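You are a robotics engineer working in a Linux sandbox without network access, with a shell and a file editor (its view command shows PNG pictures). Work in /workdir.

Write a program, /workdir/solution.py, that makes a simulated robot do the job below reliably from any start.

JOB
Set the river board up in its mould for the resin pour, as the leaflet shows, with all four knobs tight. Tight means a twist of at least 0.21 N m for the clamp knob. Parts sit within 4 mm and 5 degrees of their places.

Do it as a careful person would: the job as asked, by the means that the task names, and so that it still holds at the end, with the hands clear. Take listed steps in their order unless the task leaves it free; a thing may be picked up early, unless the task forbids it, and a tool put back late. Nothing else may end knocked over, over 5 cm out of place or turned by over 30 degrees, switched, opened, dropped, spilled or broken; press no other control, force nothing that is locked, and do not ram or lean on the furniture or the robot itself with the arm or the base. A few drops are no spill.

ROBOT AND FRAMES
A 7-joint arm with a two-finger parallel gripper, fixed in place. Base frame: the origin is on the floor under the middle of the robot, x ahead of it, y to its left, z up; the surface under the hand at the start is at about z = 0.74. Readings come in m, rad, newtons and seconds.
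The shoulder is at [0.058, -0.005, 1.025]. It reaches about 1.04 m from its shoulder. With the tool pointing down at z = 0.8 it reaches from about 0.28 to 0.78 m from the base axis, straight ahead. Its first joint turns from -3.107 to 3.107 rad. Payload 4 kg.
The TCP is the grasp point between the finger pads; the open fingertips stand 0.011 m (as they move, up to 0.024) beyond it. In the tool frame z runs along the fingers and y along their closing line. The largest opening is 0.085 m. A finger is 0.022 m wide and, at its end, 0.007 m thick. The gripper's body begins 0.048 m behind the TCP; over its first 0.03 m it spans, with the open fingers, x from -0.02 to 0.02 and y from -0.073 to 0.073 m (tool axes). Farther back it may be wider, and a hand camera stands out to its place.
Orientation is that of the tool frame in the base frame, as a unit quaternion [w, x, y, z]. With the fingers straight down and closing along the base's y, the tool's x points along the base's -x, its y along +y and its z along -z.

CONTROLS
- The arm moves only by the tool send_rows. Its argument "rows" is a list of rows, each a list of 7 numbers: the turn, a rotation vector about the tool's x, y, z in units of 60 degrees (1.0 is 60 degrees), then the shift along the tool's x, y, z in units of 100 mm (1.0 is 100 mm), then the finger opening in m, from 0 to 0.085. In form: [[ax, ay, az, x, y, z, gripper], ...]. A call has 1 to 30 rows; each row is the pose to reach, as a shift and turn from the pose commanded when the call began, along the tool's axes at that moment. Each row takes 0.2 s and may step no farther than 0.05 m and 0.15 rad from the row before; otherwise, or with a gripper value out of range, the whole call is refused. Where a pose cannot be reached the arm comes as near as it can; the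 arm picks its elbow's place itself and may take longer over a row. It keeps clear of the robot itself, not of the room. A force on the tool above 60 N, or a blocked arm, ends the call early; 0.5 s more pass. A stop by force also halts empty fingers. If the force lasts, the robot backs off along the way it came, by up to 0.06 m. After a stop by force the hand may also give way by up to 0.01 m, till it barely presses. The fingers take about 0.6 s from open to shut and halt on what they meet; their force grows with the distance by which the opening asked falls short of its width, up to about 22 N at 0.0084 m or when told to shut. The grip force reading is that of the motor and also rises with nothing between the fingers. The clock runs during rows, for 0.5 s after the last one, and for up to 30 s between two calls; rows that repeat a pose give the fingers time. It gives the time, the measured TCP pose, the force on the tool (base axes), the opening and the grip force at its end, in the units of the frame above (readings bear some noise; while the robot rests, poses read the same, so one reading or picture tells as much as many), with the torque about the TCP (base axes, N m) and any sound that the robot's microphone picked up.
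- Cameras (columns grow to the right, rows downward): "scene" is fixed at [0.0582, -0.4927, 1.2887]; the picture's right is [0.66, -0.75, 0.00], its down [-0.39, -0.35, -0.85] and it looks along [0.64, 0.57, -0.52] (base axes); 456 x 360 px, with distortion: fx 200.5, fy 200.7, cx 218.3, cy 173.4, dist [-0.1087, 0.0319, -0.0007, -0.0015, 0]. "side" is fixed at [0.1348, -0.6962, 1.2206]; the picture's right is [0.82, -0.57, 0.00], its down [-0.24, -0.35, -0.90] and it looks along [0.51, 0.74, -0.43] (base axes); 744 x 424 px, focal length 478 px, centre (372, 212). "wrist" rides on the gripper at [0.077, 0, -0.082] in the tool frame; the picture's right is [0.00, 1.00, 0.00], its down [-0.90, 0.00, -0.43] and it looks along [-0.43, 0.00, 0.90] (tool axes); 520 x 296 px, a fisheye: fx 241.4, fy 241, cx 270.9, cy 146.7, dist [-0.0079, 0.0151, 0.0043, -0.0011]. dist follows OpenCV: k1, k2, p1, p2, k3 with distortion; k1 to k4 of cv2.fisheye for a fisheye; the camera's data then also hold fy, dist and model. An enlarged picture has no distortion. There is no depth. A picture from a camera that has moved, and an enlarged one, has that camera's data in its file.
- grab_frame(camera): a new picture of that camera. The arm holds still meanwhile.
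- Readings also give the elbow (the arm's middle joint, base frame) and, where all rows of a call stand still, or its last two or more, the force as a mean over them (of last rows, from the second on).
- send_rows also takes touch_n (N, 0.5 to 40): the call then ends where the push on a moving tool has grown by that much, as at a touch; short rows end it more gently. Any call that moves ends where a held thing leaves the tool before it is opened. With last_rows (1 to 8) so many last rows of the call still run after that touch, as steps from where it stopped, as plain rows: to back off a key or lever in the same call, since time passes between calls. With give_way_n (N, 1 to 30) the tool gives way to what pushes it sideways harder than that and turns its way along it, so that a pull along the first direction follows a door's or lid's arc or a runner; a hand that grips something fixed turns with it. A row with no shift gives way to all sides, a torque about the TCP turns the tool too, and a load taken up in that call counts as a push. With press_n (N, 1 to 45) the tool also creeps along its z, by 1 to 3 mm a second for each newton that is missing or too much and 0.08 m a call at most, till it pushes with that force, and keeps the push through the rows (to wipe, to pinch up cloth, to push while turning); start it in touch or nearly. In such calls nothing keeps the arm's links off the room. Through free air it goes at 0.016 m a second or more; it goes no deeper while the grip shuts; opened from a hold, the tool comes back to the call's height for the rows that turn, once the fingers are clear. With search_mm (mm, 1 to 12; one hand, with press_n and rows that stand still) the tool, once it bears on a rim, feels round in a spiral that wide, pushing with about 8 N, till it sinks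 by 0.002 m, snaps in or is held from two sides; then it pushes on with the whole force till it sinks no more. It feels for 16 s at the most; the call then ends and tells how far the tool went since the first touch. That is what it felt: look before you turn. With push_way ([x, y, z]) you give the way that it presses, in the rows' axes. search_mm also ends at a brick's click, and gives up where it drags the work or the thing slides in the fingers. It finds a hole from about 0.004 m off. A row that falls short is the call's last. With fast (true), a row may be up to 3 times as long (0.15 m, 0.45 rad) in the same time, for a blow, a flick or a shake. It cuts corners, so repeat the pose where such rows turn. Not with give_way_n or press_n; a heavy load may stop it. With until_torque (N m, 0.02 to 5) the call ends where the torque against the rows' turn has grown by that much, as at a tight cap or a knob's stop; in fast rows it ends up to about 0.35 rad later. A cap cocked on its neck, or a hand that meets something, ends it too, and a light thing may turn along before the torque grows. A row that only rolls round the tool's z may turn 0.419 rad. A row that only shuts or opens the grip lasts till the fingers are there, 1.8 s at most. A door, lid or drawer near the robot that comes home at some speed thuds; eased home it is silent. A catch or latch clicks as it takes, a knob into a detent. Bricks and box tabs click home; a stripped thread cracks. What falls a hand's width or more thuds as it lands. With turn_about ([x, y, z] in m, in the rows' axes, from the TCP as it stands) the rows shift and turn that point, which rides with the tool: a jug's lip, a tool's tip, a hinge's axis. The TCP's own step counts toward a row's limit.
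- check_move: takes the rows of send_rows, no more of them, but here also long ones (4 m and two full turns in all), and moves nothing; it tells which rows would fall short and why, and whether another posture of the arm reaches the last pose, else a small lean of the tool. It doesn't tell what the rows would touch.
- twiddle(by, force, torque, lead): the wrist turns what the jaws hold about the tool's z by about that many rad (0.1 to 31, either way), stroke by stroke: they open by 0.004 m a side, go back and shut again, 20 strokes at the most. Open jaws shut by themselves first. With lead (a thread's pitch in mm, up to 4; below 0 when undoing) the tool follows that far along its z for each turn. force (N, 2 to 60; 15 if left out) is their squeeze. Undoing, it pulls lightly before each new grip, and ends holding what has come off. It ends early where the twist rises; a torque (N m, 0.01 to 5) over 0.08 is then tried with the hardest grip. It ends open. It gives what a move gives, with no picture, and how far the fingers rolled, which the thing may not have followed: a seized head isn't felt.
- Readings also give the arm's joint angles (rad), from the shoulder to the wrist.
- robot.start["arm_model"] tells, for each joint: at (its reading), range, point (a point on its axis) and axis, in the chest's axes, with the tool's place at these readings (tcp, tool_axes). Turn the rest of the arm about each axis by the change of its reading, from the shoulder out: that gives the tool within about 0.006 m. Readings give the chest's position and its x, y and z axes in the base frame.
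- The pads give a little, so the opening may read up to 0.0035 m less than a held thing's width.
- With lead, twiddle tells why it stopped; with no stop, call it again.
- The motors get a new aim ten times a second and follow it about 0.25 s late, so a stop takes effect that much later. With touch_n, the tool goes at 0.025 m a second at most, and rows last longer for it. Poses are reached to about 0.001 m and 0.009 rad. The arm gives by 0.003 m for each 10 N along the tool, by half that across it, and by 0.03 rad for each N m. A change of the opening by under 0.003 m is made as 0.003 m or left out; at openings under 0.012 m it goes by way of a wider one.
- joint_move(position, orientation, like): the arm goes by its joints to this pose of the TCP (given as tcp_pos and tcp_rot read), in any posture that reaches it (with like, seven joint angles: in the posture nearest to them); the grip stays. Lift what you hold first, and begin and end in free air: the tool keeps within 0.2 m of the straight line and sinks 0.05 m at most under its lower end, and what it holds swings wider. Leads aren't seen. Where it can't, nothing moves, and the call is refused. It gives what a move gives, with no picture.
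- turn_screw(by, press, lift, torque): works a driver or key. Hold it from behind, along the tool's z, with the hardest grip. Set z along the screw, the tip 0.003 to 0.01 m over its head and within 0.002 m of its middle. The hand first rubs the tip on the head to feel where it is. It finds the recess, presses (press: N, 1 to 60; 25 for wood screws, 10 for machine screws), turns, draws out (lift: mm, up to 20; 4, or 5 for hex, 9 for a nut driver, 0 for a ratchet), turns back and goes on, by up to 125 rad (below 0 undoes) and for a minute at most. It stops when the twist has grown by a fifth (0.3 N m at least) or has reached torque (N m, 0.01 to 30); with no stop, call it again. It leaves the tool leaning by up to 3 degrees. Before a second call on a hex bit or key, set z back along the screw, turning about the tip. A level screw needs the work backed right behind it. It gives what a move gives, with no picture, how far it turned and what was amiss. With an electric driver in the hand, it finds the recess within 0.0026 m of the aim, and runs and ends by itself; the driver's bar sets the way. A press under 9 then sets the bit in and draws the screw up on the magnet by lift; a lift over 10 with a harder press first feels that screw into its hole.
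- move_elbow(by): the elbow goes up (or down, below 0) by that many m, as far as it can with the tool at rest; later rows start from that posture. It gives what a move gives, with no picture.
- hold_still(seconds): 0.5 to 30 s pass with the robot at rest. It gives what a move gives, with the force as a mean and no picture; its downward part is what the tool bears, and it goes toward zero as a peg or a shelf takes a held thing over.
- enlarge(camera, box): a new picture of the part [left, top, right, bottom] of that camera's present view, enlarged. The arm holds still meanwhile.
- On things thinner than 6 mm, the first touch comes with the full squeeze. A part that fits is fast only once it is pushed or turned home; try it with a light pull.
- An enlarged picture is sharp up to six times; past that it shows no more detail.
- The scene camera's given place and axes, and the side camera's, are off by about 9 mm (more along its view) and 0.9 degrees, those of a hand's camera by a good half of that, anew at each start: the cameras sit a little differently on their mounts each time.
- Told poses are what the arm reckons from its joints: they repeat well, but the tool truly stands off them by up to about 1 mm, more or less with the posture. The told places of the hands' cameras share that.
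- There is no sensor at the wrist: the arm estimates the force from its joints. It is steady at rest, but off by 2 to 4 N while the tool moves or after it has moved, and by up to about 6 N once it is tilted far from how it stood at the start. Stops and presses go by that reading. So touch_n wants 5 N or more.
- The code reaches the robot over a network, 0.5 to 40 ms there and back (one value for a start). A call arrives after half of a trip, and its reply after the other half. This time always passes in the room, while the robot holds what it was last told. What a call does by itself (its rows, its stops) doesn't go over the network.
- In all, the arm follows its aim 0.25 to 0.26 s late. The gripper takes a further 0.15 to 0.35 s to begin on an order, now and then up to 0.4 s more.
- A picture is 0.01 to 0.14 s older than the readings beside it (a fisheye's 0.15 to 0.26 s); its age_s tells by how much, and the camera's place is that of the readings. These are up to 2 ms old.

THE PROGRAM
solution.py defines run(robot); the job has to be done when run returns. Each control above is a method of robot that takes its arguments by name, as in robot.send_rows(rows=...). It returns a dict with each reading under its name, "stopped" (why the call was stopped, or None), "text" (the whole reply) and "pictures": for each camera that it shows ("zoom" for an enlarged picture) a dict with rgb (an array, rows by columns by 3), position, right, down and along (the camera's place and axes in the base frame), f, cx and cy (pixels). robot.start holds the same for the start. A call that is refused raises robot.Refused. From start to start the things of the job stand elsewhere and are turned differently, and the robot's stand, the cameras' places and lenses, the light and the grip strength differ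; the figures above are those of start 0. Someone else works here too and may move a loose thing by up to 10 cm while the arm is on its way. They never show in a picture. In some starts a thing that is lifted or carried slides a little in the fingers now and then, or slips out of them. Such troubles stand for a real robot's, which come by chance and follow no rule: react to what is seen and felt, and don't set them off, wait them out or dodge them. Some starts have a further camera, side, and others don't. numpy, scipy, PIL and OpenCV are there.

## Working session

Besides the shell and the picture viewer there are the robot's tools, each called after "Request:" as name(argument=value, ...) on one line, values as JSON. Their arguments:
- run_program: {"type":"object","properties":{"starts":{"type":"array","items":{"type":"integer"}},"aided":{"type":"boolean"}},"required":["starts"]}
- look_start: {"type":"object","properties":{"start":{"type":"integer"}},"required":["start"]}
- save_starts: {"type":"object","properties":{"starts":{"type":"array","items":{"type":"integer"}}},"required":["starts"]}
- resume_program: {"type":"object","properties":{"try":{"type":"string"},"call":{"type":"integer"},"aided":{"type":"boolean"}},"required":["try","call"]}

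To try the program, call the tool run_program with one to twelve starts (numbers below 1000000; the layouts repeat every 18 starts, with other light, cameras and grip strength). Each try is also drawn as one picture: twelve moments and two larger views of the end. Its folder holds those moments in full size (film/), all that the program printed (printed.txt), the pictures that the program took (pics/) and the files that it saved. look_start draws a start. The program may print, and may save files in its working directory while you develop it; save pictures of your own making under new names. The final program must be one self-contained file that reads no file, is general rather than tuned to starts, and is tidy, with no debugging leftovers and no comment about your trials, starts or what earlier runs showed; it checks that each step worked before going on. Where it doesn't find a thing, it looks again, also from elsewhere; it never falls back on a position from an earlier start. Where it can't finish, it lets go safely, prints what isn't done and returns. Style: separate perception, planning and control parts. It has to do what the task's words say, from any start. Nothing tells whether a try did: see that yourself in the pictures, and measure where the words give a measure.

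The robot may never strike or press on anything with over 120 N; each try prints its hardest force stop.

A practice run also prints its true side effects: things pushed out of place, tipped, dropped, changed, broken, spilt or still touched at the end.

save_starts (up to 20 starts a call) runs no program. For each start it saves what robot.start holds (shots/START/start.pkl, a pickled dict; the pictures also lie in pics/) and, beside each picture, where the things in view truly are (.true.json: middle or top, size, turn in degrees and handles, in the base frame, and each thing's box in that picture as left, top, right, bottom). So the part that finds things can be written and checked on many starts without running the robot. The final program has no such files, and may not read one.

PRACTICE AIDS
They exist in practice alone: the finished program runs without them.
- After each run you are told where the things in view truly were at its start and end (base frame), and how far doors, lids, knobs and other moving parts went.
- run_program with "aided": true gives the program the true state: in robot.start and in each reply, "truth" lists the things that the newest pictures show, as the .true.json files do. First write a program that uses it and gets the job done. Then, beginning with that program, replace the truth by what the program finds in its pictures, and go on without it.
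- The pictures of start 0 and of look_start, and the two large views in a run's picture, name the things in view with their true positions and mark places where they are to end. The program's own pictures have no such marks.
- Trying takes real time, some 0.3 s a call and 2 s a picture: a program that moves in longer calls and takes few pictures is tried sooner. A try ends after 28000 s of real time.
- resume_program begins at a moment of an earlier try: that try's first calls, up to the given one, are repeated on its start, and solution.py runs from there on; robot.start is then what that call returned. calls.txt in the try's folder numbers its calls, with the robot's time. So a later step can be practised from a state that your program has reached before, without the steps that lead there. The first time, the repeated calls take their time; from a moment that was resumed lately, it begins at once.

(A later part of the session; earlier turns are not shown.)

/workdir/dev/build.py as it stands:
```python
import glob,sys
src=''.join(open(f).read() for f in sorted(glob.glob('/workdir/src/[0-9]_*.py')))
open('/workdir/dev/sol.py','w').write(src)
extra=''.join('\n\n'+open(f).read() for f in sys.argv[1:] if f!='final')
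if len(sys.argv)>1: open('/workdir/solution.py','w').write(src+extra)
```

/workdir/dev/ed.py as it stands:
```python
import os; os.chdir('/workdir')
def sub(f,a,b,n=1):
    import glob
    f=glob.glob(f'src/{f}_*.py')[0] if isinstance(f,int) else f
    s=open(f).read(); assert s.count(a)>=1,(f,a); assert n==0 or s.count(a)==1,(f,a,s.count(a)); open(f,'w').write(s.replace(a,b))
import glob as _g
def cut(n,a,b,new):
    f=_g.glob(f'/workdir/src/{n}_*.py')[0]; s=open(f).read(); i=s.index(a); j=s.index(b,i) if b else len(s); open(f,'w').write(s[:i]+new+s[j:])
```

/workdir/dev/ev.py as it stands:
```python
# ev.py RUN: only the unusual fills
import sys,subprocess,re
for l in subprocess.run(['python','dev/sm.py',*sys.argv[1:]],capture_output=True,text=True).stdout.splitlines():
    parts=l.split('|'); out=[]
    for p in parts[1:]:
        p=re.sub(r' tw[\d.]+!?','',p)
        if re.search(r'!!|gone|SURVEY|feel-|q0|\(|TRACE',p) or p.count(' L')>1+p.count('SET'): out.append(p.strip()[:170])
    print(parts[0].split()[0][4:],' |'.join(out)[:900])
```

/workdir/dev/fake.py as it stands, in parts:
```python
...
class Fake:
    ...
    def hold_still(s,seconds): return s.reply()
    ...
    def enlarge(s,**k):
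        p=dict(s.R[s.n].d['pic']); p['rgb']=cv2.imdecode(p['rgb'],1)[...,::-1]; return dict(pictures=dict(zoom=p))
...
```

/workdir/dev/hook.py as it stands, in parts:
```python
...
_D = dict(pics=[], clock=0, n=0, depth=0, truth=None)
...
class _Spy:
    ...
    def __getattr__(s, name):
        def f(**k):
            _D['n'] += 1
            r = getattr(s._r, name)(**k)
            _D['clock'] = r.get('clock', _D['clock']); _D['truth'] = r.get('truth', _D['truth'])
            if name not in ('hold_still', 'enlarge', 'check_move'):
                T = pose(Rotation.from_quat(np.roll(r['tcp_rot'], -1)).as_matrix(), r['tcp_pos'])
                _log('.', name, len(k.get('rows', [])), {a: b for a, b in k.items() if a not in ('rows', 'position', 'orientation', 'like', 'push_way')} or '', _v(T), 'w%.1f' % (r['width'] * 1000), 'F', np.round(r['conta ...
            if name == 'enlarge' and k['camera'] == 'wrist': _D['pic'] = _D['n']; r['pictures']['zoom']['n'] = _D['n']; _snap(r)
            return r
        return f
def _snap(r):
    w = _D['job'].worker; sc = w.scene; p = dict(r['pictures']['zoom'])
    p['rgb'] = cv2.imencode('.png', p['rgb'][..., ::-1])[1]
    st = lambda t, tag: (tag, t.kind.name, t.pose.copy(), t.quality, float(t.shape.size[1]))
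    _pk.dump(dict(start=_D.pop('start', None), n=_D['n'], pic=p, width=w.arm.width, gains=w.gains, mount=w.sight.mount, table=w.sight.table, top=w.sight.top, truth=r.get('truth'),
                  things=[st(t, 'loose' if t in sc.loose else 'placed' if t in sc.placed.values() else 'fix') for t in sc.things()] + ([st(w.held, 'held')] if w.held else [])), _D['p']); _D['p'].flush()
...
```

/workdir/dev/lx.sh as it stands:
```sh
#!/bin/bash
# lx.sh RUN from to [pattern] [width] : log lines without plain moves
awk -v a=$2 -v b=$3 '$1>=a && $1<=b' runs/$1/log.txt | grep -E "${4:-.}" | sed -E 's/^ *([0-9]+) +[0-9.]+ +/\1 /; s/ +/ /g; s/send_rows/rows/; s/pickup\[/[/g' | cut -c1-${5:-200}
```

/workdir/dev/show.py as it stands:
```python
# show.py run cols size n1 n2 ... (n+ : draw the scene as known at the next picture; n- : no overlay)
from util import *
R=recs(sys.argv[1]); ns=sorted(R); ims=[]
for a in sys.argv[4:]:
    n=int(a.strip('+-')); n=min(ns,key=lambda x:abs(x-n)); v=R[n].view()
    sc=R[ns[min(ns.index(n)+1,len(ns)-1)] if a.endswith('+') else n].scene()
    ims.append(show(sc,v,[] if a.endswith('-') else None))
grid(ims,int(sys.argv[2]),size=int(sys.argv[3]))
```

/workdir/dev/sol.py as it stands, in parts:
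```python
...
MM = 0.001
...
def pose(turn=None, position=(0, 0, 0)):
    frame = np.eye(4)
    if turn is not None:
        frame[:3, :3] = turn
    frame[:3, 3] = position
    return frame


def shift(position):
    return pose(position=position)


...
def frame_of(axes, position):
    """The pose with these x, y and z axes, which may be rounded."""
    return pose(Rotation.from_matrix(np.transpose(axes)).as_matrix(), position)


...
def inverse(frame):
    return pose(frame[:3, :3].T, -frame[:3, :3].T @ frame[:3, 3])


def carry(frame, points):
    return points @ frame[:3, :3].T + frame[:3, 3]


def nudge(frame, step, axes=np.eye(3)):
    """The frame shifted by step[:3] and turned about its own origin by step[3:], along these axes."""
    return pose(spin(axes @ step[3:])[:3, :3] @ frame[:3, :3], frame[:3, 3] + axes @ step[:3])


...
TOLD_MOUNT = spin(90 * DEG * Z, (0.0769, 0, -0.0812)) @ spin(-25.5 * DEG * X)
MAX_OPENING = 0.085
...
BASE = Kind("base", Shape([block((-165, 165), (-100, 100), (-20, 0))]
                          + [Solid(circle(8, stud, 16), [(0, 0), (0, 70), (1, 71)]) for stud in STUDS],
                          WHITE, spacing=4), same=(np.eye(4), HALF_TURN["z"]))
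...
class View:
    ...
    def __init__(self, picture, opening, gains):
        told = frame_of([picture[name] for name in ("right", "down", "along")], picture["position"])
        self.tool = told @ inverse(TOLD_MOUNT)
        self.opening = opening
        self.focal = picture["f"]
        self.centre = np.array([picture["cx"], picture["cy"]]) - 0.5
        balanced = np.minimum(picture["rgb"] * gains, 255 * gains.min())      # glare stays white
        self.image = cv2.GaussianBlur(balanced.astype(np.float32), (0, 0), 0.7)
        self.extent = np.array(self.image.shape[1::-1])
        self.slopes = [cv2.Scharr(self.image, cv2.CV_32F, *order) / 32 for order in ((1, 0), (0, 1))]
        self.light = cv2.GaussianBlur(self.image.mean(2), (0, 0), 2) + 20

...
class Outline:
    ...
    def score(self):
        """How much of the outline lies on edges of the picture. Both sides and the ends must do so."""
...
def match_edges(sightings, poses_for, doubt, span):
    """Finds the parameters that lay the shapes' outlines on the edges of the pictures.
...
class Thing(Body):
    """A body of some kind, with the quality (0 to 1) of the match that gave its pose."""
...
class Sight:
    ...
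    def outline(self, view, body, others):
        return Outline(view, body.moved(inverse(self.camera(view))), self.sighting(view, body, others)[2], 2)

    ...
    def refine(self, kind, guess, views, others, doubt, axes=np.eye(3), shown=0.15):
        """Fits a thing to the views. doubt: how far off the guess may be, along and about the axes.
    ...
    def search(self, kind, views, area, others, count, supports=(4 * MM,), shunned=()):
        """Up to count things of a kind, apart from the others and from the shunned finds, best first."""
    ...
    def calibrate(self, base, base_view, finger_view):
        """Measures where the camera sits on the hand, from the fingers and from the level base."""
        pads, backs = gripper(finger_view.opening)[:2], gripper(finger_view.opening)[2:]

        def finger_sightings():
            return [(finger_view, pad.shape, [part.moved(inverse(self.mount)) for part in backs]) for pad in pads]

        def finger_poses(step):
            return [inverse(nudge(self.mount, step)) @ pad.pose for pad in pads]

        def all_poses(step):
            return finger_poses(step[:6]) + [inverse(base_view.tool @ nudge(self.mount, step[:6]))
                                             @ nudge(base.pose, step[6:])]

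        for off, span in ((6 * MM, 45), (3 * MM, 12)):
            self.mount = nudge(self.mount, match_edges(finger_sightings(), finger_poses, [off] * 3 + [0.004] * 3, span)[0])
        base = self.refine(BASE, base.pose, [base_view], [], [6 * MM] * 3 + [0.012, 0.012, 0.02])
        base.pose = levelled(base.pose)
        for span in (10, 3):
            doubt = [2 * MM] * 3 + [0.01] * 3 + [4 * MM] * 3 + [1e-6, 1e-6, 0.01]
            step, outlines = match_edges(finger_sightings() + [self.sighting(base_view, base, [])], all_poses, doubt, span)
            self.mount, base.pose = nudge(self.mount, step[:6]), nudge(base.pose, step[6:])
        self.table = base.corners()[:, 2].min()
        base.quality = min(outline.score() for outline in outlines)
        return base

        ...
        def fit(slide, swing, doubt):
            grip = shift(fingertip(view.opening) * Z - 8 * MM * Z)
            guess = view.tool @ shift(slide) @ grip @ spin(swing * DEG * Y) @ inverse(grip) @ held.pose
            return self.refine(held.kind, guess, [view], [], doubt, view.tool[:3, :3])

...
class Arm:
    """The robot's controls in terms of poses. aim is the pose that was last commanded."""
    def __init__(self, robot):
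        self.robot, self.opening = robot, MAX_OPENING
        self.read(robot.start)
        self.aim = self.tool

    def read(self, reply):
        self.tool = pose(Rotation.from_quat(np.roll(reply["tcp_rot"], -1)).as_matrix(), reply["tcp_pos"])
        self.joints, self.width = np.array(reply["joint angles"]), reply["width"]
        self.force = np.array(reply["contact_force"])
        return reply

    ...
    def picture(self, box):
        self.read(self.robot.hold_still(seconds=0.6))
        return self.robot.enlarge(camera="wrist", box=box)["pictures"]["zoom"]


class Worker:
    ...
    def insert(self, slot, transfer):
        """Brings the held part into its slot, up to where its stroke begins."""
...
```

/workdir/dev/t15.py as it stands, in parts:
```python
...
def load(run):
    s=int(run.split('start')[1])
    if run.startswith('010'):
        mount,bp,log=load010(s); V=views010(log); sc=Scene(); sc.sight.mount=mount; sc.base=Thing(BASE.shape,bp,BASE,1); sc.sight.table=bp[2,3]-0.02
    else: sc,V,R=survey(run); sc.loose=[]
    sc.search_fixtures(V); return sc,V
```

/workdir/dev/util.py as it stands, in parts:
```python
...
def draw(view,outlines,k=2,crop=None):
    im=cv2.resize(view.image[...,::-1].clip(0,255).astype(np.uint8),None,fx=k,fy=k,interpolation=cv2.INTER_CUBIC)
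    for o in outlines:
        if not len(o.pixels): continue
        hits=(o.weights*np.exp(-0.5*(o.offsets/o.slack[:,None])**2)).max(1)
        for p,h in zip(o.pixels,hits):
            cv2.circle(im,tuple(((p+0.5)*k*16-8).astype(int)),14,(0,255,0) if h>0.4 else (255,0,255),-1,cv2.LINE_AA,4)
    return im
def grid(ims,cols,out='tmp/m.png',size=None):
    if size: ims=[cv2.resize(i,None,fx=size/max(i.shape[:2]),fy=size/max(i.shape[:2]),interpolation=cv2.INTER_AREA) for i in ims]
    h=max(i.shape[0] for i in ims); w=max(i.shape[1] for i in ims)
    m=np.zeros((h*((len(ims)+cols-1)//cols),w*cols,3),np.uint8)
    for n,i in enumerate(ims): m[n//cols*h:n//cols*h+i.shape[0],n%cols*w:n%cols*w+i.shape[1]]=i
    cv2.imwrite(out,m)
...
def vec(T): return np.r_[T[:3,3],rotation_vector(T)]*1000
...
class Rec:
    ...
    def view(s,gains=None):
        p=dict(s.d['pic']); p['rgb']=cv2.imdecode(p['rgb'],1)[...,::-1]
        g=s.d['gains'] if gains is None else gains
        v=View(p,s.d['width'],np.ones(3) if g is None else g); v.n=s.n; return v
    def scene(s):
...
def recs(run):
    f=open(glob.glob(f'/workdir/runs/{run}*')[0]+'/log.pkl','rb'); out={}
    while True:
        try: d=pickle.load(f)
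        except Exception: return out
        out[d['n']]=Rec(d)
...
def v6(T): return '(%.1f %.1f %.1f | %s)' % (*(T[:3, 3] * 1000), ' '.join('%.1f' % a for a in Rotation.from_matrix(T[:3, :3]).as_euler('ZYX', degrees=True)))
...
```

View /workdir/tmp/m.png

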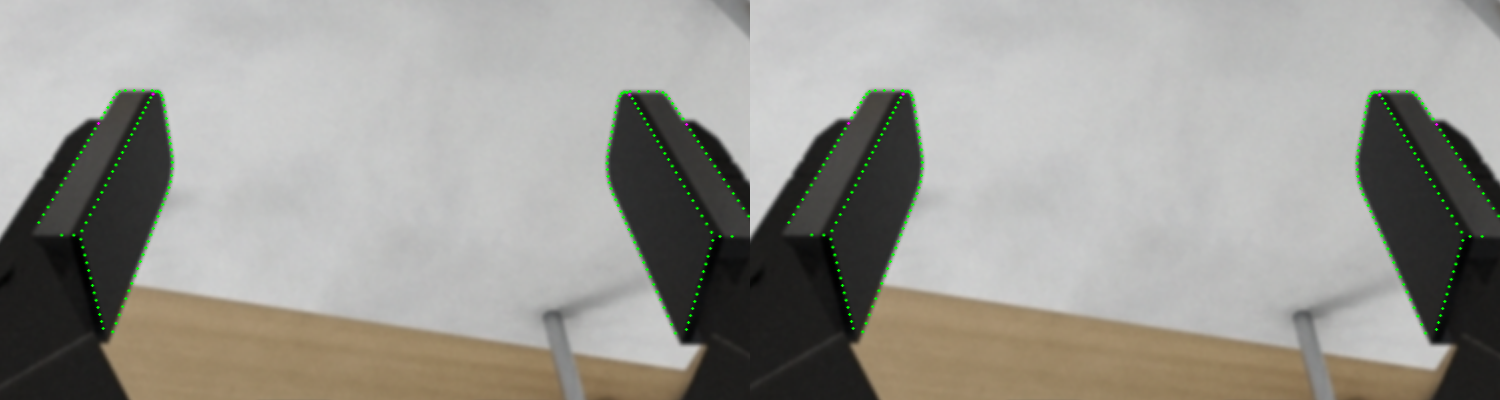

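```bash
cd /workdir; cat > tmp/c30b.py <<'E'
import sys; sys.path.insert(0,'dev')
from util import *
import copy
def first(run,count=11):
    f=open(run+'/log.pkl','rb'); out=[]
    for i in range(count): out.append(Rec(pickle.load(f)))
    return out
for run in sorted(glob.glob('runs/021_*')+glob.glob('runs/018_*')):
    R=first(run); sc=R[10].scene(); g=R[10].d['gains']
    i=max(i for i,r in enumerate(R) if r.d['mount'] is not None and np.allclose(r.d['mount'],TOLD_MOUNT))
    bv,fv=R[i-1].view(g),R[i].view(g)
    out=[]
    for v in (bv,fv):
        b=sc.sight.refine(BASE,sc.base.pose,[v],[],[4*MM]*3+[1e-6,1e-6,0.005])
        out.append('%s q%.2f'%((b.position*1000).round(1),b.quality))
    print(run[5:], 'f %.1f %.1f'%(bv.focal,fv.focal), bv.centre.round(1), *out)
E
python tmp/c30b.py; ls runs/021_start30/pics | head -5; cat runs/021_start30/pics/000_wrist.json 2>/dev/null | tr -d '\n ' | cut -c1-500
```

```text
018_start19 f 372.9 337.1 [261.6 368.8] [629.9  30.8 760. ] q0.82 [629.6  30.7 760.8] q0.60
018_start20 f 372.9 337.1 [261.6 368.8] [530.3 129.  759.5] q0.84 [529.8 128.6 760.1] q0.61
018_start22 f 372.9 337.1 [261.6 368.8] [530.  179.4 759.7] q0.84 [530.  179.5 760.4] q0.65
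018_start23 f 372.9 337.1 [261.6 368.8] [546.7 130.4 759.6] q0.85 [546.6 130.3 760.6] q0.62
018_start24 f 372.9 337.1 [261.6 368.8] [478.6  79.7 759. ] q0.82 [478.1  79.4 759.4] q0.60
018_start26 f 372.9 337.1 [261.6 368.8] [579.8 179.7 758.8] q0.83 [579.2 180.  759.3] q0.63
018_start27 f 372.9 337.1 [261.6 368.8] [612.8 231.3 759.9] q0.81 [612.6 231.1 760.5] q0.63
018_start28 f 372.9 337.1 [261.6 368.8] [429.3  79.3 759.9] q0.82 [429.1  79.2 760.3] q0.55
018_start29 f 372.9 337.1 [261.6 368.8] [479.1 130.2 759.7] q0.84 [478.8 130.3 760.6] q0.61
018_start31 f 372.9 337.1 [261.6 368.8] [438.1 230.7 759.9] q0.84 [438.1 230.3 760.6] q0.64
018_start32 f 372.9 337.1 [261.6 368.8] [501.2  85.8 760.2] q0.82 [501.2  85.8 760.4] q0.71
018_start34 f 372.9 337.1 [261.6 368.8] [579.2 230.6 759.9] q0.86 [579.3 230.6 760.6] q0.63
021_start21 f 372.9 337.1 [261.6 368.8] [563.7 131.  759.5] q0.83 [563.7 130.6 760.2] q0.62
021_start25 f 372.9 337.1 [261.6 368.8] [492.4  84.6 760.2] q0.86 [492.5  84.9 760.9] q0.59
021_start26 f 372.9 337.1 [261.6 368.8] [579.6 179.9 759. ] q0.82 [579.4 179.9 759.2] q0.62
021_start27 f 372.9 337.1 [261.6 368.8] [612.5 231.2 759.8] q0.81 [612.8 230.8 760.3] q0.60
021_start30 f 372.9 337.1 [261.6 368.8] [494.8  80.3 754. ] q0.82 [493.4  80.  754.8] q0.58
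021_start31 f 372.9 337.1 [261.6 368.8] [437.8 230.6 760.1] q0.83 [438.2 230.3 760.4] q0.65
021_start33 f 372.9 337.1 [261.6 368.8] [531.6  77.3 759.3] q0.84 [531.3  77.2 760.3] q0.58
021_start35 f 372.9 337.1 [261.6 368.8] [530.2  29.2 760.1] q0.85 [530.3  29.  760.5] q0.66
021_start36 f 372.9 337.1 [261.6 368.8] [650.3  85.1 760.1] q0.83 [650.4  85.2 760.5] q0.60
021_start45 f 372.9 337.1 [261.6 368.8] [612.8 232.1 760.1] q0.82 [612.8 231.8 760.5] q0.62
021_start49 f 372.9 337.1 [261.6 368.8] [437.8 230.5 759.6] q0.82 [437.5 230.9 760. ] q0.69
021_start52 f 372.9 337.1 [261.6 368.8] [579.8 228.7 760.3] q0.85 [579.9 228.9 760.8] q0.66
000_scene.json
000_scene.png
000_side.json
000_side.png
000_wrist.json
{"position":[0.3636,0.1651,1.1211],"right":[-0.0007,1.0,0.0005],"down":[0.9022,0.0005,0.4314],"along":[0.4314,0.0008,-0.9022],"f":241.4,"cx":270.9,"cy":146.7,"fy":241.0,"dist":[-0.0079,0.0151,0.0043,-0.0011],"model":"fisheye","age_s":0.196}
```

```bash
cd /workdir; cat > tmp/tm.py <<'E'
import sys; sys.path.insert(0,'dev')
from util import *
import re
for run in sorted(glob.glob('runs/021_*')+glob.glob('runs/018_*')):
    f=open(run+'/log.pkl','rb'); R=[Rec(pickle.load(f)) for i in range(9)]
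    L=[l for l in open(run+'/log.txt') if ' . ' in l]
    out=[]
    for r in (R[2],R[7],R[8]):
        l=[l for l in L if int(l.split()[0])<r.n][-1]
        p=np.array(re.search(r'\(([-\d. ]+) \|',l).group(1).split(),float)
        v=r.view(); out.append((v.tool[:3,:3].T@(v.tool[:3,3]*1000-p)).round(1))
    print(run[5:],*out)
E
python tmp/tm.py
```

```text
018_start19 [-0.1  0.4  0.1] [ 0.3 -0.5 -0.5] [ 0.3 -0.6 -0.6]
018_start20 [ 0.4  0.4 -0. ] [ 0.7  0.2 -0.2] [ 0.3  0.1 -0.5]
018_start22 [0.4 0.8 0.5] [ 0.3  0.6 -0.1] [-0.1  0.5 -0.1]
018_start23 [-0.2 -0.1 -0.2] [-0.5 -0.2  0.2] [-1.2  0.1  0.3]
018_start24 [-0.1  0.5  0.1] [-0.6  0.2 -0.5] [-0.9 -0.1 -1. ]
018_start26 [-0.  -0.1  1.1] [-0.1  0.9  1. ] [-0.6  0.6  0.8]
018_start27 [ 0.4  1.  -0.3] [0.2 0.5 0.1] [0.1 0.4 0.2]
018_start28 [-0.1 -0.1 -0.5] [-0.2  0.  -0.2] [-0.5  0.1 -0.4]
018_start29 [-0.4 -0.  -0.3] [-0.6 -0.4 -0. ] [-0.7 -0.5 -0.6]
018_start31 [0.3 0.2 0.6] [0.8 0.7 0.3] [ 0.1  0.1 -0.3]
018_start32 [0.6 0.3 0.6] [ 0.7  0.5 -0.1] [ 0.5  0.2 -0.1]
018_start34 [-0.4  0.  -0.3] [-0.3  0.4  0.1] [-0.7 -0.2 -0.4]
021_start21 [-0.1  0.1  0.5] [ 0.1 -0.3 -0.2] [ 0.4 -0.3 -0.4]
021_start25 [ 0.1 -0.5 -0.5] [-0.1 -0.1  0.4] [ 0.6 -0.4 -0.2]
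021_start26 [-0.   0.9  1.2] [-0.4  0.5  0.7] [-0.4  0.1  0.8]
021_start27 [0.6 0.2 0.2] [-0.1  0.3  0. ] [0.2 0.8 0.5]
021_start30 [-2.8  0.4  5.6] [-2.9  0.1  4.8] [-3.3  0.4  5.5]
021_start31 [ 0.6 -0.2  0. ] [ 0.2  0.4 -0.4] [ 0.8 -0.3 -0.2]
021_start33 [-0.5  0.1  0.1] [ 0.6 -0.1 -0.3] [-0.4 -1.  -0.6]
021_start35 [0.2 1.  0.8] [ 0.3  0.6 -0.3] [-0.   0.9 -0.6]
021_start36 [-0.3  0.5 -0.9] [-1.   0.2 -0.7] [-0.4  0.2  0. ]
021_start45 [-0.1 -0.9 -0.1] [-0.1 -0.5 -0. ] [ 0.2 -0.2 -0.7]
021_start49 [-0.4  0.3 -0.1] [-0.2 -0.  -0.1] [-0.  -0.7 -0.6]
021_start52 [-0.3  1.1  0.2] [-0.7  0.1 -0.2] [-0.1  0.2 -0.3]
```

Request:
save_starts(starts=[30,900,901,902,903,904,905,906,907,908,909,910])

```text
shots/30: start.pkl, pics/000_scene.true.json, pics/000_wrist.true.json, pics/000_side.true.json
shots/900: start.pkl, pics/000_scene.true.json, pics/000_wrist.true.json, pics/000_side.true.json
shots/901: start.pkl, pics/000_scene.true.json, pics/000_wrist.true.json, pics/000_side.true.json
shots/902: start.pkl, pics/000_scene.true.json, pics/000_wrist.true.json, pics/000_side.true.json
shots/903: start.pkl, pics/000_scene.true.json, pics/000_wrist.true.json, pics/000_side.true.json
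shots/904: start.pkl, pics/000_scene.true.json, pics/000_wrist.true.json, pics/000_side.true.json
shots/905: start.pkl, pics/000_scene.true.json, pics/000_wrist.true.json, pics/000_side.true.json
shots/906: start.pkl, pics/000_scene.true.json, pics/000_wrist.true.json, pics/000_side.true.json
shots/907: start.pkl, pics/000_scene.true.json, pics/000_wrist.true.json, pics/000_side.true.json
shots/908: start.pkl, pics/000_scene.true.json, pics/000_wrist.true.json, pics/000_side.true.json
shots/909: start.pkl, pics/000_scene.true.json, pics/000_wrist.true.json, pics/000_side.true.json
shots/910: start.pkl, pics/000_scene.true.json, pics/000_wrist.true.json, pics/000_side.true.json
```

```bash
cd /workdir; cat > tmp/tm.py <<'E'
import sys; sys.path.insert(0,'dev')
from util import *
for d in sorted(glob.glob('shots/*'),key=lambda d:int(d[6:])):
    s=pickle.load(open(d+'/start.pkl','rb')); p=s['pictures']['wrist']
    tool=pose(Rotation.from_quat(np.roll(s["tcp_rot"], -1)).as_matrix(), s["tcp_pos"])
    told=frame_of([p[n] for n in ("right","down","along")],p["position"])
    print(d[6:],vec(inverse(TOLD_MOUNT)@inverse(tool)@told).round(1),s['tcp_rot'],p['f'],p['rgb'].shape[:2],np.round(s['chest position'],4))
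E
python tmp/tm.py
```

```text
0 [-0.2  0.3  0.   0.3 -1.3 -1.2] [0.0, 0.0, 1.0, 0.002] 241.4 (296, 520) [ 0.    -0.     1.025]
1 [ 0.5 -0.1 -0.3  1.9 -0.5 -1. ] [0.0, 0.0, 1.0, 0.001] 241.4 (296, 520) [ 0.    -0.     1.025]
2 [-0.6 -0.1  0.  -0.4  0.  -0.5] [0.0, 0.0, 1.0, 0.0] 241.4 (296, 520) [-0.     0.     1.025]
3 [-0.3  0.2  0.2  1.9  0.7 -0.8] [0.001, 0.0, 1.0, 0.001] 241.4 (296, 520) [ 0.    -0.     1.025]
4 [-0.4  0.4  0.3 -0.9  1.2  1. ] [0.0, 0.0, 1.0, 0.0] 241.4 (296, 520) [ 0.    -0.     1.025]
5 [ 0.3 -0.1 -0.1  0.2 -1.2 -0.6] [0.001, 0.002, 1.0, 0.002] 241.4 (296, 520) [-0.     0.     1.025]
6 [ 0.1  0.5  0.2 -1.5 -1.5 -1.9] [0.0, 0.0, 1.0, 0.0] 241.4 (296, 520) [ 0.    -0.     1.025]
7 [-0.3 -0.4 -0.3  1.7  0.1  1.6] [0.002, 0.0, 1.0, 0.0] 241.4 (296, 520) [ 0.    -0.     1.025]
8 [ 0.1 -0.5 -0.3  0.  -1.2  0.4] [0.001, -0.001, 1.0, 0.0] 241.4 (296, 520) [-0.     0.     1.025]
9 [-0.3  0.4  0.3  1.5 -0.2  0.9] [0.0, -0.001, 1.0, 0.0] 241.4 (296, 520) [-0.    -0.     1.025]
10 [ 0.9  0.3 -0.   1.8 -1.1  1. ] [0.001, -0.001, 1.0, 0.001] 241.4 (296, 520) [0.    0.    1.025]
11 [0.2 0.4 0.1 0.9 0.3 0.4] [0.0, 0.0, 1.0, 0.0] 241.4 (296, 520) [-0.    -0.     1.024]
12 [-0.3 -0.   0.2  0.2 -0.2  1. ] [0.001, -0.001, 1.0, 0.001] 241.4 (296, 520) [-0.    -0.     1.025]
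13 [-0.2 -0.6  0.1 -0.3  0.7  1.7] [0.0, -0.001, 1.0, 0.0] 241.4 (296, 520) [-0.     0.     1.025]
14 [0.3 0.5 0.1 0.1 1.  0.2] [0.001, -0.001, 1.0, 0.001] 241.4 (296, 520) [ 0.    -0.     1.025]
15 [ 0.3 -0.4 -0.1  0.6  2.3  1.3] [0.0, 0.0, 1.0, 0.0] 241.4 (296, 520) [-0.     0.     1.025]
16 [-0.3 -0.2 -0.2 -0.2 -1.4 -0.1] [0.0, -0.001, 1.0, 0.0] 241.4 (296, 520) [ 0.    -0.     1.025]
17 [-0.8 -0.1  0.3  0.8 -2.6 -0.9] [0.001, -0.001, 1.0, 0.001] 241.4 (296, 520) [-0.     0.     1.025]
30 [ 0.  -0.5  5.7 -1.  -0.1  1.3] [0.0, -0.001, 1.0, 0.0] 241.4 (296, 520) [0.    0.    1.025]
900 [ 0.1 -1.4  0.3  0.6  0.6  0.5] [0.0, 0.0, 1.0, 0.0] 241.4 (296, 520) [0.    0.    1.025]
901 [ 0.1 -0.7 -0.2 -0.9 -1.3  0.3] [0.0, 0.0, 1.0, 0.0] 241.4 (296, 520) [0.    0.    1.025]
902 [-0.6  0.3  0.4  2.  -0.3  1.6] [0.0, 0.0, 1.0, 0.0] 241.4 (296, 520) [-0.     0.     1.025]
903 [-0.5 -0.1 -0.1  1.5 -0.5 -1.3] [0.001, 0.0, 1.0, 0.0] 241.4 (296, 520) [ 0.    -0.     1.025]
904 [-0.3 -0.2 -0.1 -0.9  1.3  1.2] [0.0, 0.0, 1.0, 0.0] 241.4 (296, 520) [ 0.    -0.     1.025]
905 [-0.2  0.6  0.1  1.3  0.8  0.5] [0.001, 0.0, 1.0, 0.0] 241.4 (296, 520) [-0.     0.     1.025]
906 [-0.   0.5  0.3  0.9 -0.3  1.5] [0.0, -0.001, 1.0, 0.0] 241.4 (296, 520) [-0.     0.     1.025]
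907 [ 0.2  0.1  0.2  1.7  0.3 -0.7] [0.0, 0.0, 1.0, 0.0] 241.4 (296, 520) [ 0.    -0.     1.025]
908 [ 0.6  0.1 -0.   1.1 -1.3 -0.4] [0.001, 0.0, 1.0, 0.001] 241.4 (296, 520) [-0.    -0.     1.025]
909 [-0.2  0.4  0.2  1.2  1.   2.1] [0.0, -0.001, 1.0, -0.001] 241.4 (296, 520) [ 0.    -0.     1.025]
910 [-0.  -0.4 -0.4  1.3 -0.6  1.8] [0.0, -0.001, 1.0, 0.0] 241.4 (296, 520) [ 0.    -0.     1.024]
```

```bash
cd /workdir; cat > tmp/e1.py <<'E'
import sys; sys.path.insert(0,'dev')
from ed import *
sub(3,'''        told = frame_of([picture[name] for name in ("right", "down", "along")], picture["position"])
        self.tool = told @ inverse(TOLD_MOUNT)
        self.opening = opening
''','''        self.tool, self.opening = picture["tool"], opening
''')
sub(6,'''        self.robot, self.opening = robot, MAX_OPENING
''','''        self.robot, self.opening, self.offsets = robot, MAX_OPENING, []
''')
sub(6,'''        self.read(self.robot.hold_still(seconds=0.6))
        return self.robot.enlarge(camera="wrist", box=box)["pictures"]["zoom"]
''','''        """A picture of the hand camera with the tool's pose. The camera's told pose gives that with
        less noise than the readings do, but for a fixed offset."""
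        self.read(self.robot.hold_still(seconds=0.6))
        picture = self.robot.enlarge(camera="wrist", box=box)["pictures"]["zoom"]
        told = frame_of([picture[name] for name in ("right", "down", "along")], picture["position"])
        tool = told @ inverse(TOLD_MOUNT)
        self.offsets.append(carry(inverse(tool), self.tool[:3, 3]))
        return {**picture, "tool": tool @ shift(np.mean(self.offsets, 0))}
''')
sub(4,'''        for off, span in ((6 * MM, 45), (3 * MM, 12)):
            self.mount = nudge(self.mount, match_edges(finger_sightings(), finger_poses, [off] * 3 + [0.004] * 3, span)[0])
''','''        def finger_fit(depth):
            self.mount = TOLD_MOUNT @ shift(depth * MM * Z)
            for off, span in ((6 * MM, 45), (3 * MM, 12)):
                step, outlines = match_edges(finger_sightings(), finger_poses, [off] * 3 + [0.004] * 3, span)
                self.mount = nudge(self.mount, step)
            return min(outline.score() for outline in outlines), self.mount

        self.mount = max(map(finger_fit, (0, 12, -12)), key=lambda fit: fit[0])[1]
''')
E
python tmp/e1.py
python - <<'E'
s=open('/workdir/dev/hook.py').read()
s=s.replace("""            if name == 'enlarge' and k['camera'] == 'wrist': _D['pic'] = _D['n']; r['pictures']['zoom']['n'] = _D['n']; _snap(r)
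""","")
s=s.replace("""def _snap(r):
    w = _D['job'].worker; sc = w.scene; p = dict(r['pictures']['zoom'])
""","""_ap = Arm.picture
def _picture(self, box):
    p = _ap(self, box); p['n'] = _D['n']; _snap(p); return p
Arm.picture = _picture
def _snap(r):
    w = _D['job'].worker; sc = w.scene; p = dict(r)
""")
s=s.replace("'q', np.round(r['joint angles'], 1)[[2, 3, 5, 6]]","'q', np.round(r['joint angles'], 1)[[2, 3, 5, 6]]")
s=s.replace("truth=r.get('truth'),","truth=r.get('truth'), joints=w.arm.joints,")
open('/workdir/dev/hook.py','w').write(s)
s=open('/workdir/dev/util.py').read()
s=s.replace("""        g=s.d['gains'] if""","""        if 'tool' not in p: p['tool']=frame_of([p[n] for n in ("right","down","along")],p["position"])@inverse(TOLD_MOUNT)
        g=s.d['gains'] if""")
open('/workdir/dev/util.py','w').write(s)
E
cat dev/fake.py; cat tmp/d31.py; dev/lx.sh 021_start30 581 700 '(<|>|!|moved|review)' 170 | head -30; python dev/ev.py 021_start25 | fold -w 220; grep -n -B6 "no way to look" runs/021_start25/log.txt | cut -c1-170 | head -20
```

```text
from util import *
class Fake:
    class Refused(Exception): pass
    def __init__(s,R,n):
        s.R=R; s.n=n; d=R[n]; s.T=d.view().tool; s.w=0.05; s.start=dict(R[min(R)].d['start']); s.K=Kinematics(s.start); s.start.update(s.reply())
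    def reply(s,stopped=None):
        return dict(tcp_pos=s.T[:3,3],tcp_rot=np.roll(Rotation.from_matrix(s.T[:3,:3]).as_quat(),1),width=s.w,contact_force=[0,0,0],stopped=stopped,**{'joint angles':s.K.solve(s.T)[0]})
    def send_rows(s,rows,**k):
        r=np.array(rows); assert 1<=len(r)<=30 and 0<=r[:,6].min() and r[:,6].max()<=0.085
        d=np.diff(np.vstack([np.zeros(7),r]),axis=0); assert np.linalg.norm(d[:,3:6],axis=1).max()<0.5
        s.T=s.T@spin(r[-1,:3]*60*DEG,r[-1,3:6]/10); s.w=max(r[-1,6],0.02); print('rows',len(r),k,v6(s.T),s.w); return s.reply()
    def hold_still(s,seconds): return s.reply()
    def twiddle(s,**k): print('twiddle',k); return s.reply('torque asked')
    def enlarge(s,**k):
        p=dict(s.R[s.n].d['pic']); p['rgb']=cv2.imdecode(p['rgb'],1)[...,::-1]; return dict(pictures=dict(zoom=p))
def job_at(run,n):
    R=recs(run); n=min(R,key=lambda x:abs(x-n)); F=Fake(R,n); J=Job(F); sc=R[n].scene(); J.scene.__dict__.update(sc.__dict__); J.worker.sight=sc.sight; J.worker.gains=R[n].d['gains']; return J,F
import sys; sys.path.insert(0,'dev')
from fake import *
def ptr(p): return p and f'tool{v6(p.pickup.tool)} b{p.pickup.grasp.bite*1e3:.0f} o{p.pickup.opening*1e3:.0f} goal{v6(p.goal)} c{p.cost:.2f}'
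J,F=job_at('018_start31',70); P=J.planner
t=min((t for t in J.scene.loose if t.kind is LONG_WALL),key=lambda t:abs(t.pose[2,2]))
for k in range(3):
    t0=time.time(); p=P.staging(t,next_rests(upward(t))+(upward(t),)); print(upward(t),ptr(p),time.time()-t0)
    t.pose=p.goal
581 < in_hand -> key(-2.1 -0.6 12.9 | 1.0 -18.9 -179.9)q0.74 
581 moved -3.3 0.1 -1.1 0.0 -10.5 0.5 0.74
585 < in_hand -> key(-2.2 -0.7 12.6 | 0.8 -18.8 -179.8)q0.66 
585 moved -0.1 -0.1 -0.4 0.0 0.0 -0.2 0.66
586 > lower [(491.6 126.7 781.8 | -0.7 -18.8 179.5) 0.0200] 
589 < lower -> 0.0101 
592 < in_hand -> key(-4.0 -0.1 4.0 | 0.6 -18.8 -179.9)q0.69 
592 moved -1.8 0.6 -8.6 -0.0 0.0 -0.2 0.69
596 < in_hand -> key(-3.9 -0.1 3.7 | 0.5 -18.8 -179.9)q0.68 
596 moved 0.0 -0.0 -0.2 -0.0 0.0 -0.1 0.68
597 > lower [(495.7 128.2 774.0 | 0.3 -18.8 179.7) 0.0200] 
599 < lower -> 0.0256 
602 < in_hand -> key(-0.1 -0.5 6.9 | 0.5 -21.9 180.0)q0.76 
602 moved 3.8 -0.4 3.1 -0.1 -3.1 -0.1 0.76
606 < in_hand -> key(-0.1 -0.6 6.7 | 0.5 -21.9 180.0)q0.71 
606 moved 0.0 -0.0 -0.2 -0.0 0.0 0.1 0.71
607 > lower [(491.7 129.3 775.4 | -1.6 -21.9 179.8) 0.0200] 
609 < lower -> 0.0114 
612 < in_hand -> key(-2.1 -1.0 1.5 | 0.8 -24.2 179.8)q0.65 
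612 moved -2.0 -0.4 -5.2 -0.1 -2.4 0.2 0.65
613 ! insert the key didn't go in
613 ! fill the key didn't go in
613 > recover [] 
613 > put_aside [] 
613 ! put_aside there is no free place for the key
613 ! recover there is no free place for the key
613 > recover [] 
613 > put_aside [] 
613 ! put_aside there is no free place for the key
613 ! recover there is no free place for the key
start25 60 long h78 L64 feel+ h84(-0.1 0.1 p5) c |93 short h110q0.36 L22 feel- h116q0.36 h120q0.36 L60 feel+ h126q0.43 h130q0.38 L60 feel+ h136q0.42 h140q0.45 L60 feel+ h146q0.48 h150q0.45 L59 feel+ h156q0.45 h160q0.43 L
 |210 short !!fill the short wall slipped out of the fingers |232 short !!fill the short wall slipped out of the fingers |254 short h271 L40 feel- h278 c |387 key h404 L20 feel+ h410q0.46 c |506 pad h523(1.0 2.5 p0) L2 c
 |562 bar !!fill the bar slipped out of the fingers |585 bar !!fill there is no way to take the bar |591 bar !!fill there is no way to take the bar |597 bar !!fill there is no way to take the bar |603 bar gone610 !!fill 
there is no way to take the bar |610 bar !!fill there is no way to take the bar |616 bar !!fill there is no way to take the bar |622 bar !!fill there is no way to take the bar |628 bar SURVEY SURVEY !!fill there is no wa
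y to look at that place |675
701- 667 1045.3    . send_rows 10  (399.7 502.8 1088.6 | 56.1 -18.0 -180.0) w85.2 F [0.9 0.1 0.2] q [0.1 1.1 1.2 0. ]  
702- 670 1048.3    . send_rows 6  (303.6 321.1 1096.2 | 52.9 -10.1 -179.9) w85.2 F [0.2 2.2 0.9] q [0.1 1.6 1.3 0. ]  
703- 673 1051.8    . send_rows 9  (456.3 86.8 1096.4 | 13.2 -9.9 -179.9) w85.2 F [ 0.5  1.8 -0.4] q [0.4 1.6 1.3 0.1]  
704- 675 1053.0   review [v655 v659 v663 v666 v669 v672 v675] None gone [] 0.0s
705- 675 1053.0   < search bar -> [bar(878.3 242.1 751.9 | 175.7 0.9 91.7)q0.62] 7.5s
706- 675 1053.0   > inspect [bar(878.3 242.1 751.9 | 175.7 0.9 91.7)q0.62 0] 
707: 675 1053.0   ! inspect there is no way to look at that place
708: 675 1053.0  ! fill there is no way to look at that place
709- 675 1053.0  > recover [] 
710- 675 1053.0  > fill [slot bar[95.  0.]] 
711- 675 1053.0   > inspect [bar(878.3 242.1 751.9 | 175.7 0.9 91.7)q0.62 60] 
712: 675 1053.0   ! inspect there is no way to look at that place
713: 675 1053.0  ! fill there is no way to look at that place
```

```bash
cd /workdir; dev/lx.sh 021_start25 93 130 '(<|>|!|moved|review|touch|press)' 190; python dev/show.py 021_start25 4 400 102+ 110+ 116+ 120+ 126+ 130+ 150+ 160+
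```

```text
93 < find_at slot long wall[ 0. -79.] -> long wall(413.5 86.4 780.7 | -91.2 -0.0 0.1)q0.77 
93 > fill [slot short wall[131. 0.]] 
93 > inspect [short wall(521.1 -289.9 769.0 | -0.8 -0.0 -0.2)q0.64 0] 
99 review [v96 v99] short wall(521.0 -289.7 768.2 | -0.5 0.0 -0.2)q0.66 gone [] 0.3s
99 < transfer short wall(521.0 -289.7 768.2 | -0.5 0.0 -0.2)q0.66 -> transfer[[(0.0 0.0 19.4 | 0.0 0.0 180.0) w12.0 b25 o21.0 c0.36] goal(489.9 -46.1 780.2 | -1.1 0.0 0.0) o22.0 c0.36] 
99 > pick [short wall(521.0 -289.7 768.2 | -0.5 0.0 -0.2)q0.66 [(0.0 0.0 19.4 | 0.0 0.0 180.0) w12.0 b25 o21.0 c0.36] [v96 v99]] 
105 . rows 9 {'touch_n': 8} (521.7 -289.7 787.6 | -0.5 0.2 179.9) w21.3 F [-0.2 -0.4 0.8] q [0.1 1.5 0.8 0.6] 
107 > insert [slot short wall[131. 0.] transfer[[(0.0 0.0 19.4 | 0.0 0.0 180.0) w12.0 b25 o21.0 c0.36] goal(489.9 -46.1 780.2 | -1.1 0.0 0.0) o22.0 c0.36]] 
110 < in_hand -> short wall(-0.6 -0.6 19.3 | 0.4 0.0 180.0)q0.36 
110 moved 0.1 -0.6 0.0 -0.0 -0.0 0.4 0.36
111 > lower [(490.4 -46.6 799.5 | -0.9 0.0 -180.0) 0.0400] 
113 . rows 16 {'touch_n': 10} (490.8 -46.3 821.2 | -1.0 0.1 179.9) w12.1 F [-0.2 0.9 1.3] q [0.1 1.9 0.7 0.2] stopped in row 10: TOUCH 
113 < lower -> 0.0217 
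114 . rows 2 {'press_n': 10, 'search_mm': 3} (492.3 -47.6 821.1 | -1.0 -0.1 -179.8) w12.1 F [-3.4 4.2 8. ] q [0.1 1.9 0.7 0.2] clock: 220.2 | tcp_pos: [0.4923, -0.0476, 0.8211] | tcp_rot: [-
116 < in_hand -> short wall(-0.8 -1.2 19.1 | -0.4 -0.0 180.0)q0.28 
116 moved 0.0 0.0 0.0 0.0 0.0 0.0 0.36
120 < in_hand -> short wall(-0.9 -0.7 19.2 | 0.4 -0.0 180.0)q0.36 
120 moved -0.3 -0.1 -0.1 -0.0 -0.0 0.0 0.36
121 > lower [(491.2 -47.4 799.4 | -0.7 -0.0 -180.0) 0.0400] 
123 . rows 16 {'touch_n': 10} (493.0 -48.9 859.9 | -0.5 -0.3 -180.0) w12.1 F [-1.4 -0.1 4.2] q [0.1 1.8 0.8 0.2] stopped in row 1: TOUCH 
123 < lower -> 0.0605 
124 . rows 2 {'press_n': 10, 'search_mm': 3} (489.9 -48.2 846.4 | 3.4 8.4 -180.0) w12.1 F [-0.7 -0.4 1.2] q [0.1 1.7 1. 0.2] stopped in row 2: it sank and bears again, or is held from two si
126 < in_hand -> short wall(-1.4 -1.0 19.1 | -0.2 -0.1 180.0)q0.43 
126 moved -0.5 -0.3 -0.1 0.0 -0.1 -0.6 0.43
130 < in_hand -> short wall(-1.7 -1.1 19.1 | -0.2 -0.1 -180.0)q0.38 
130 moved -0.2 -0.1 -0.0 0.0 -0.0 0.1 0.38
```

View /workdir/tmp/m.png

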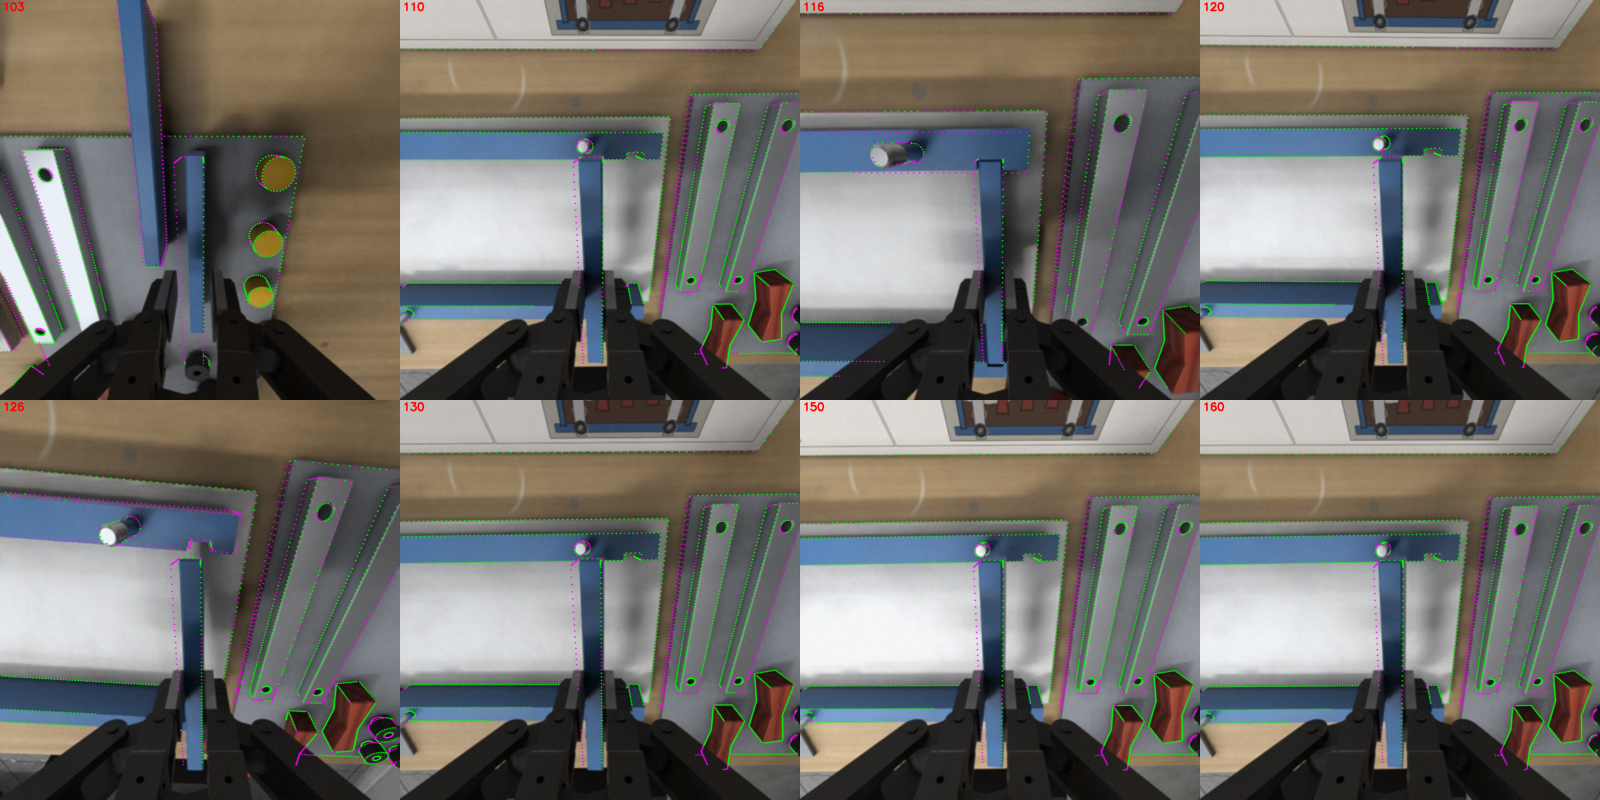

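```bash
cd /workdir; cat > tmp/z.py <<'E'
import sys; sys.path.insert(0,'dev')
from util import *
R=recs('021_start25'); ims=[]
for n in (110,116):
    v=R[n].view(); sc=R[n].scene(); h=sc.held
    print(v6(h.pose), carry(inverse(h.pose),sc.sight.mount[:3,3])*1000, v.image.shape)
    t=Thing(h.shape,v.tool@h.pose,h.kind)
    o=sc.sight.outline(v,t,[t]); print(o.score())
    ims+= [draw(v,[],3)[450:1300,520:820],draw(v,[o],3)[450:1300,520:820]]
grid(ims,4)
E
python tmp/z.py
```

```text
(-0.7 0.0 19.3 | 0.0 0.0 180.0) [ 82.676  -5.274 111.881] (520, 520, 3)
0.2808169317493642
(-0.6 -0.6 19.3 | 0.4 0.0 180.0) [ 82.619  -5.424 111.882] (520, 520, 3)
0.24479640055170643
```

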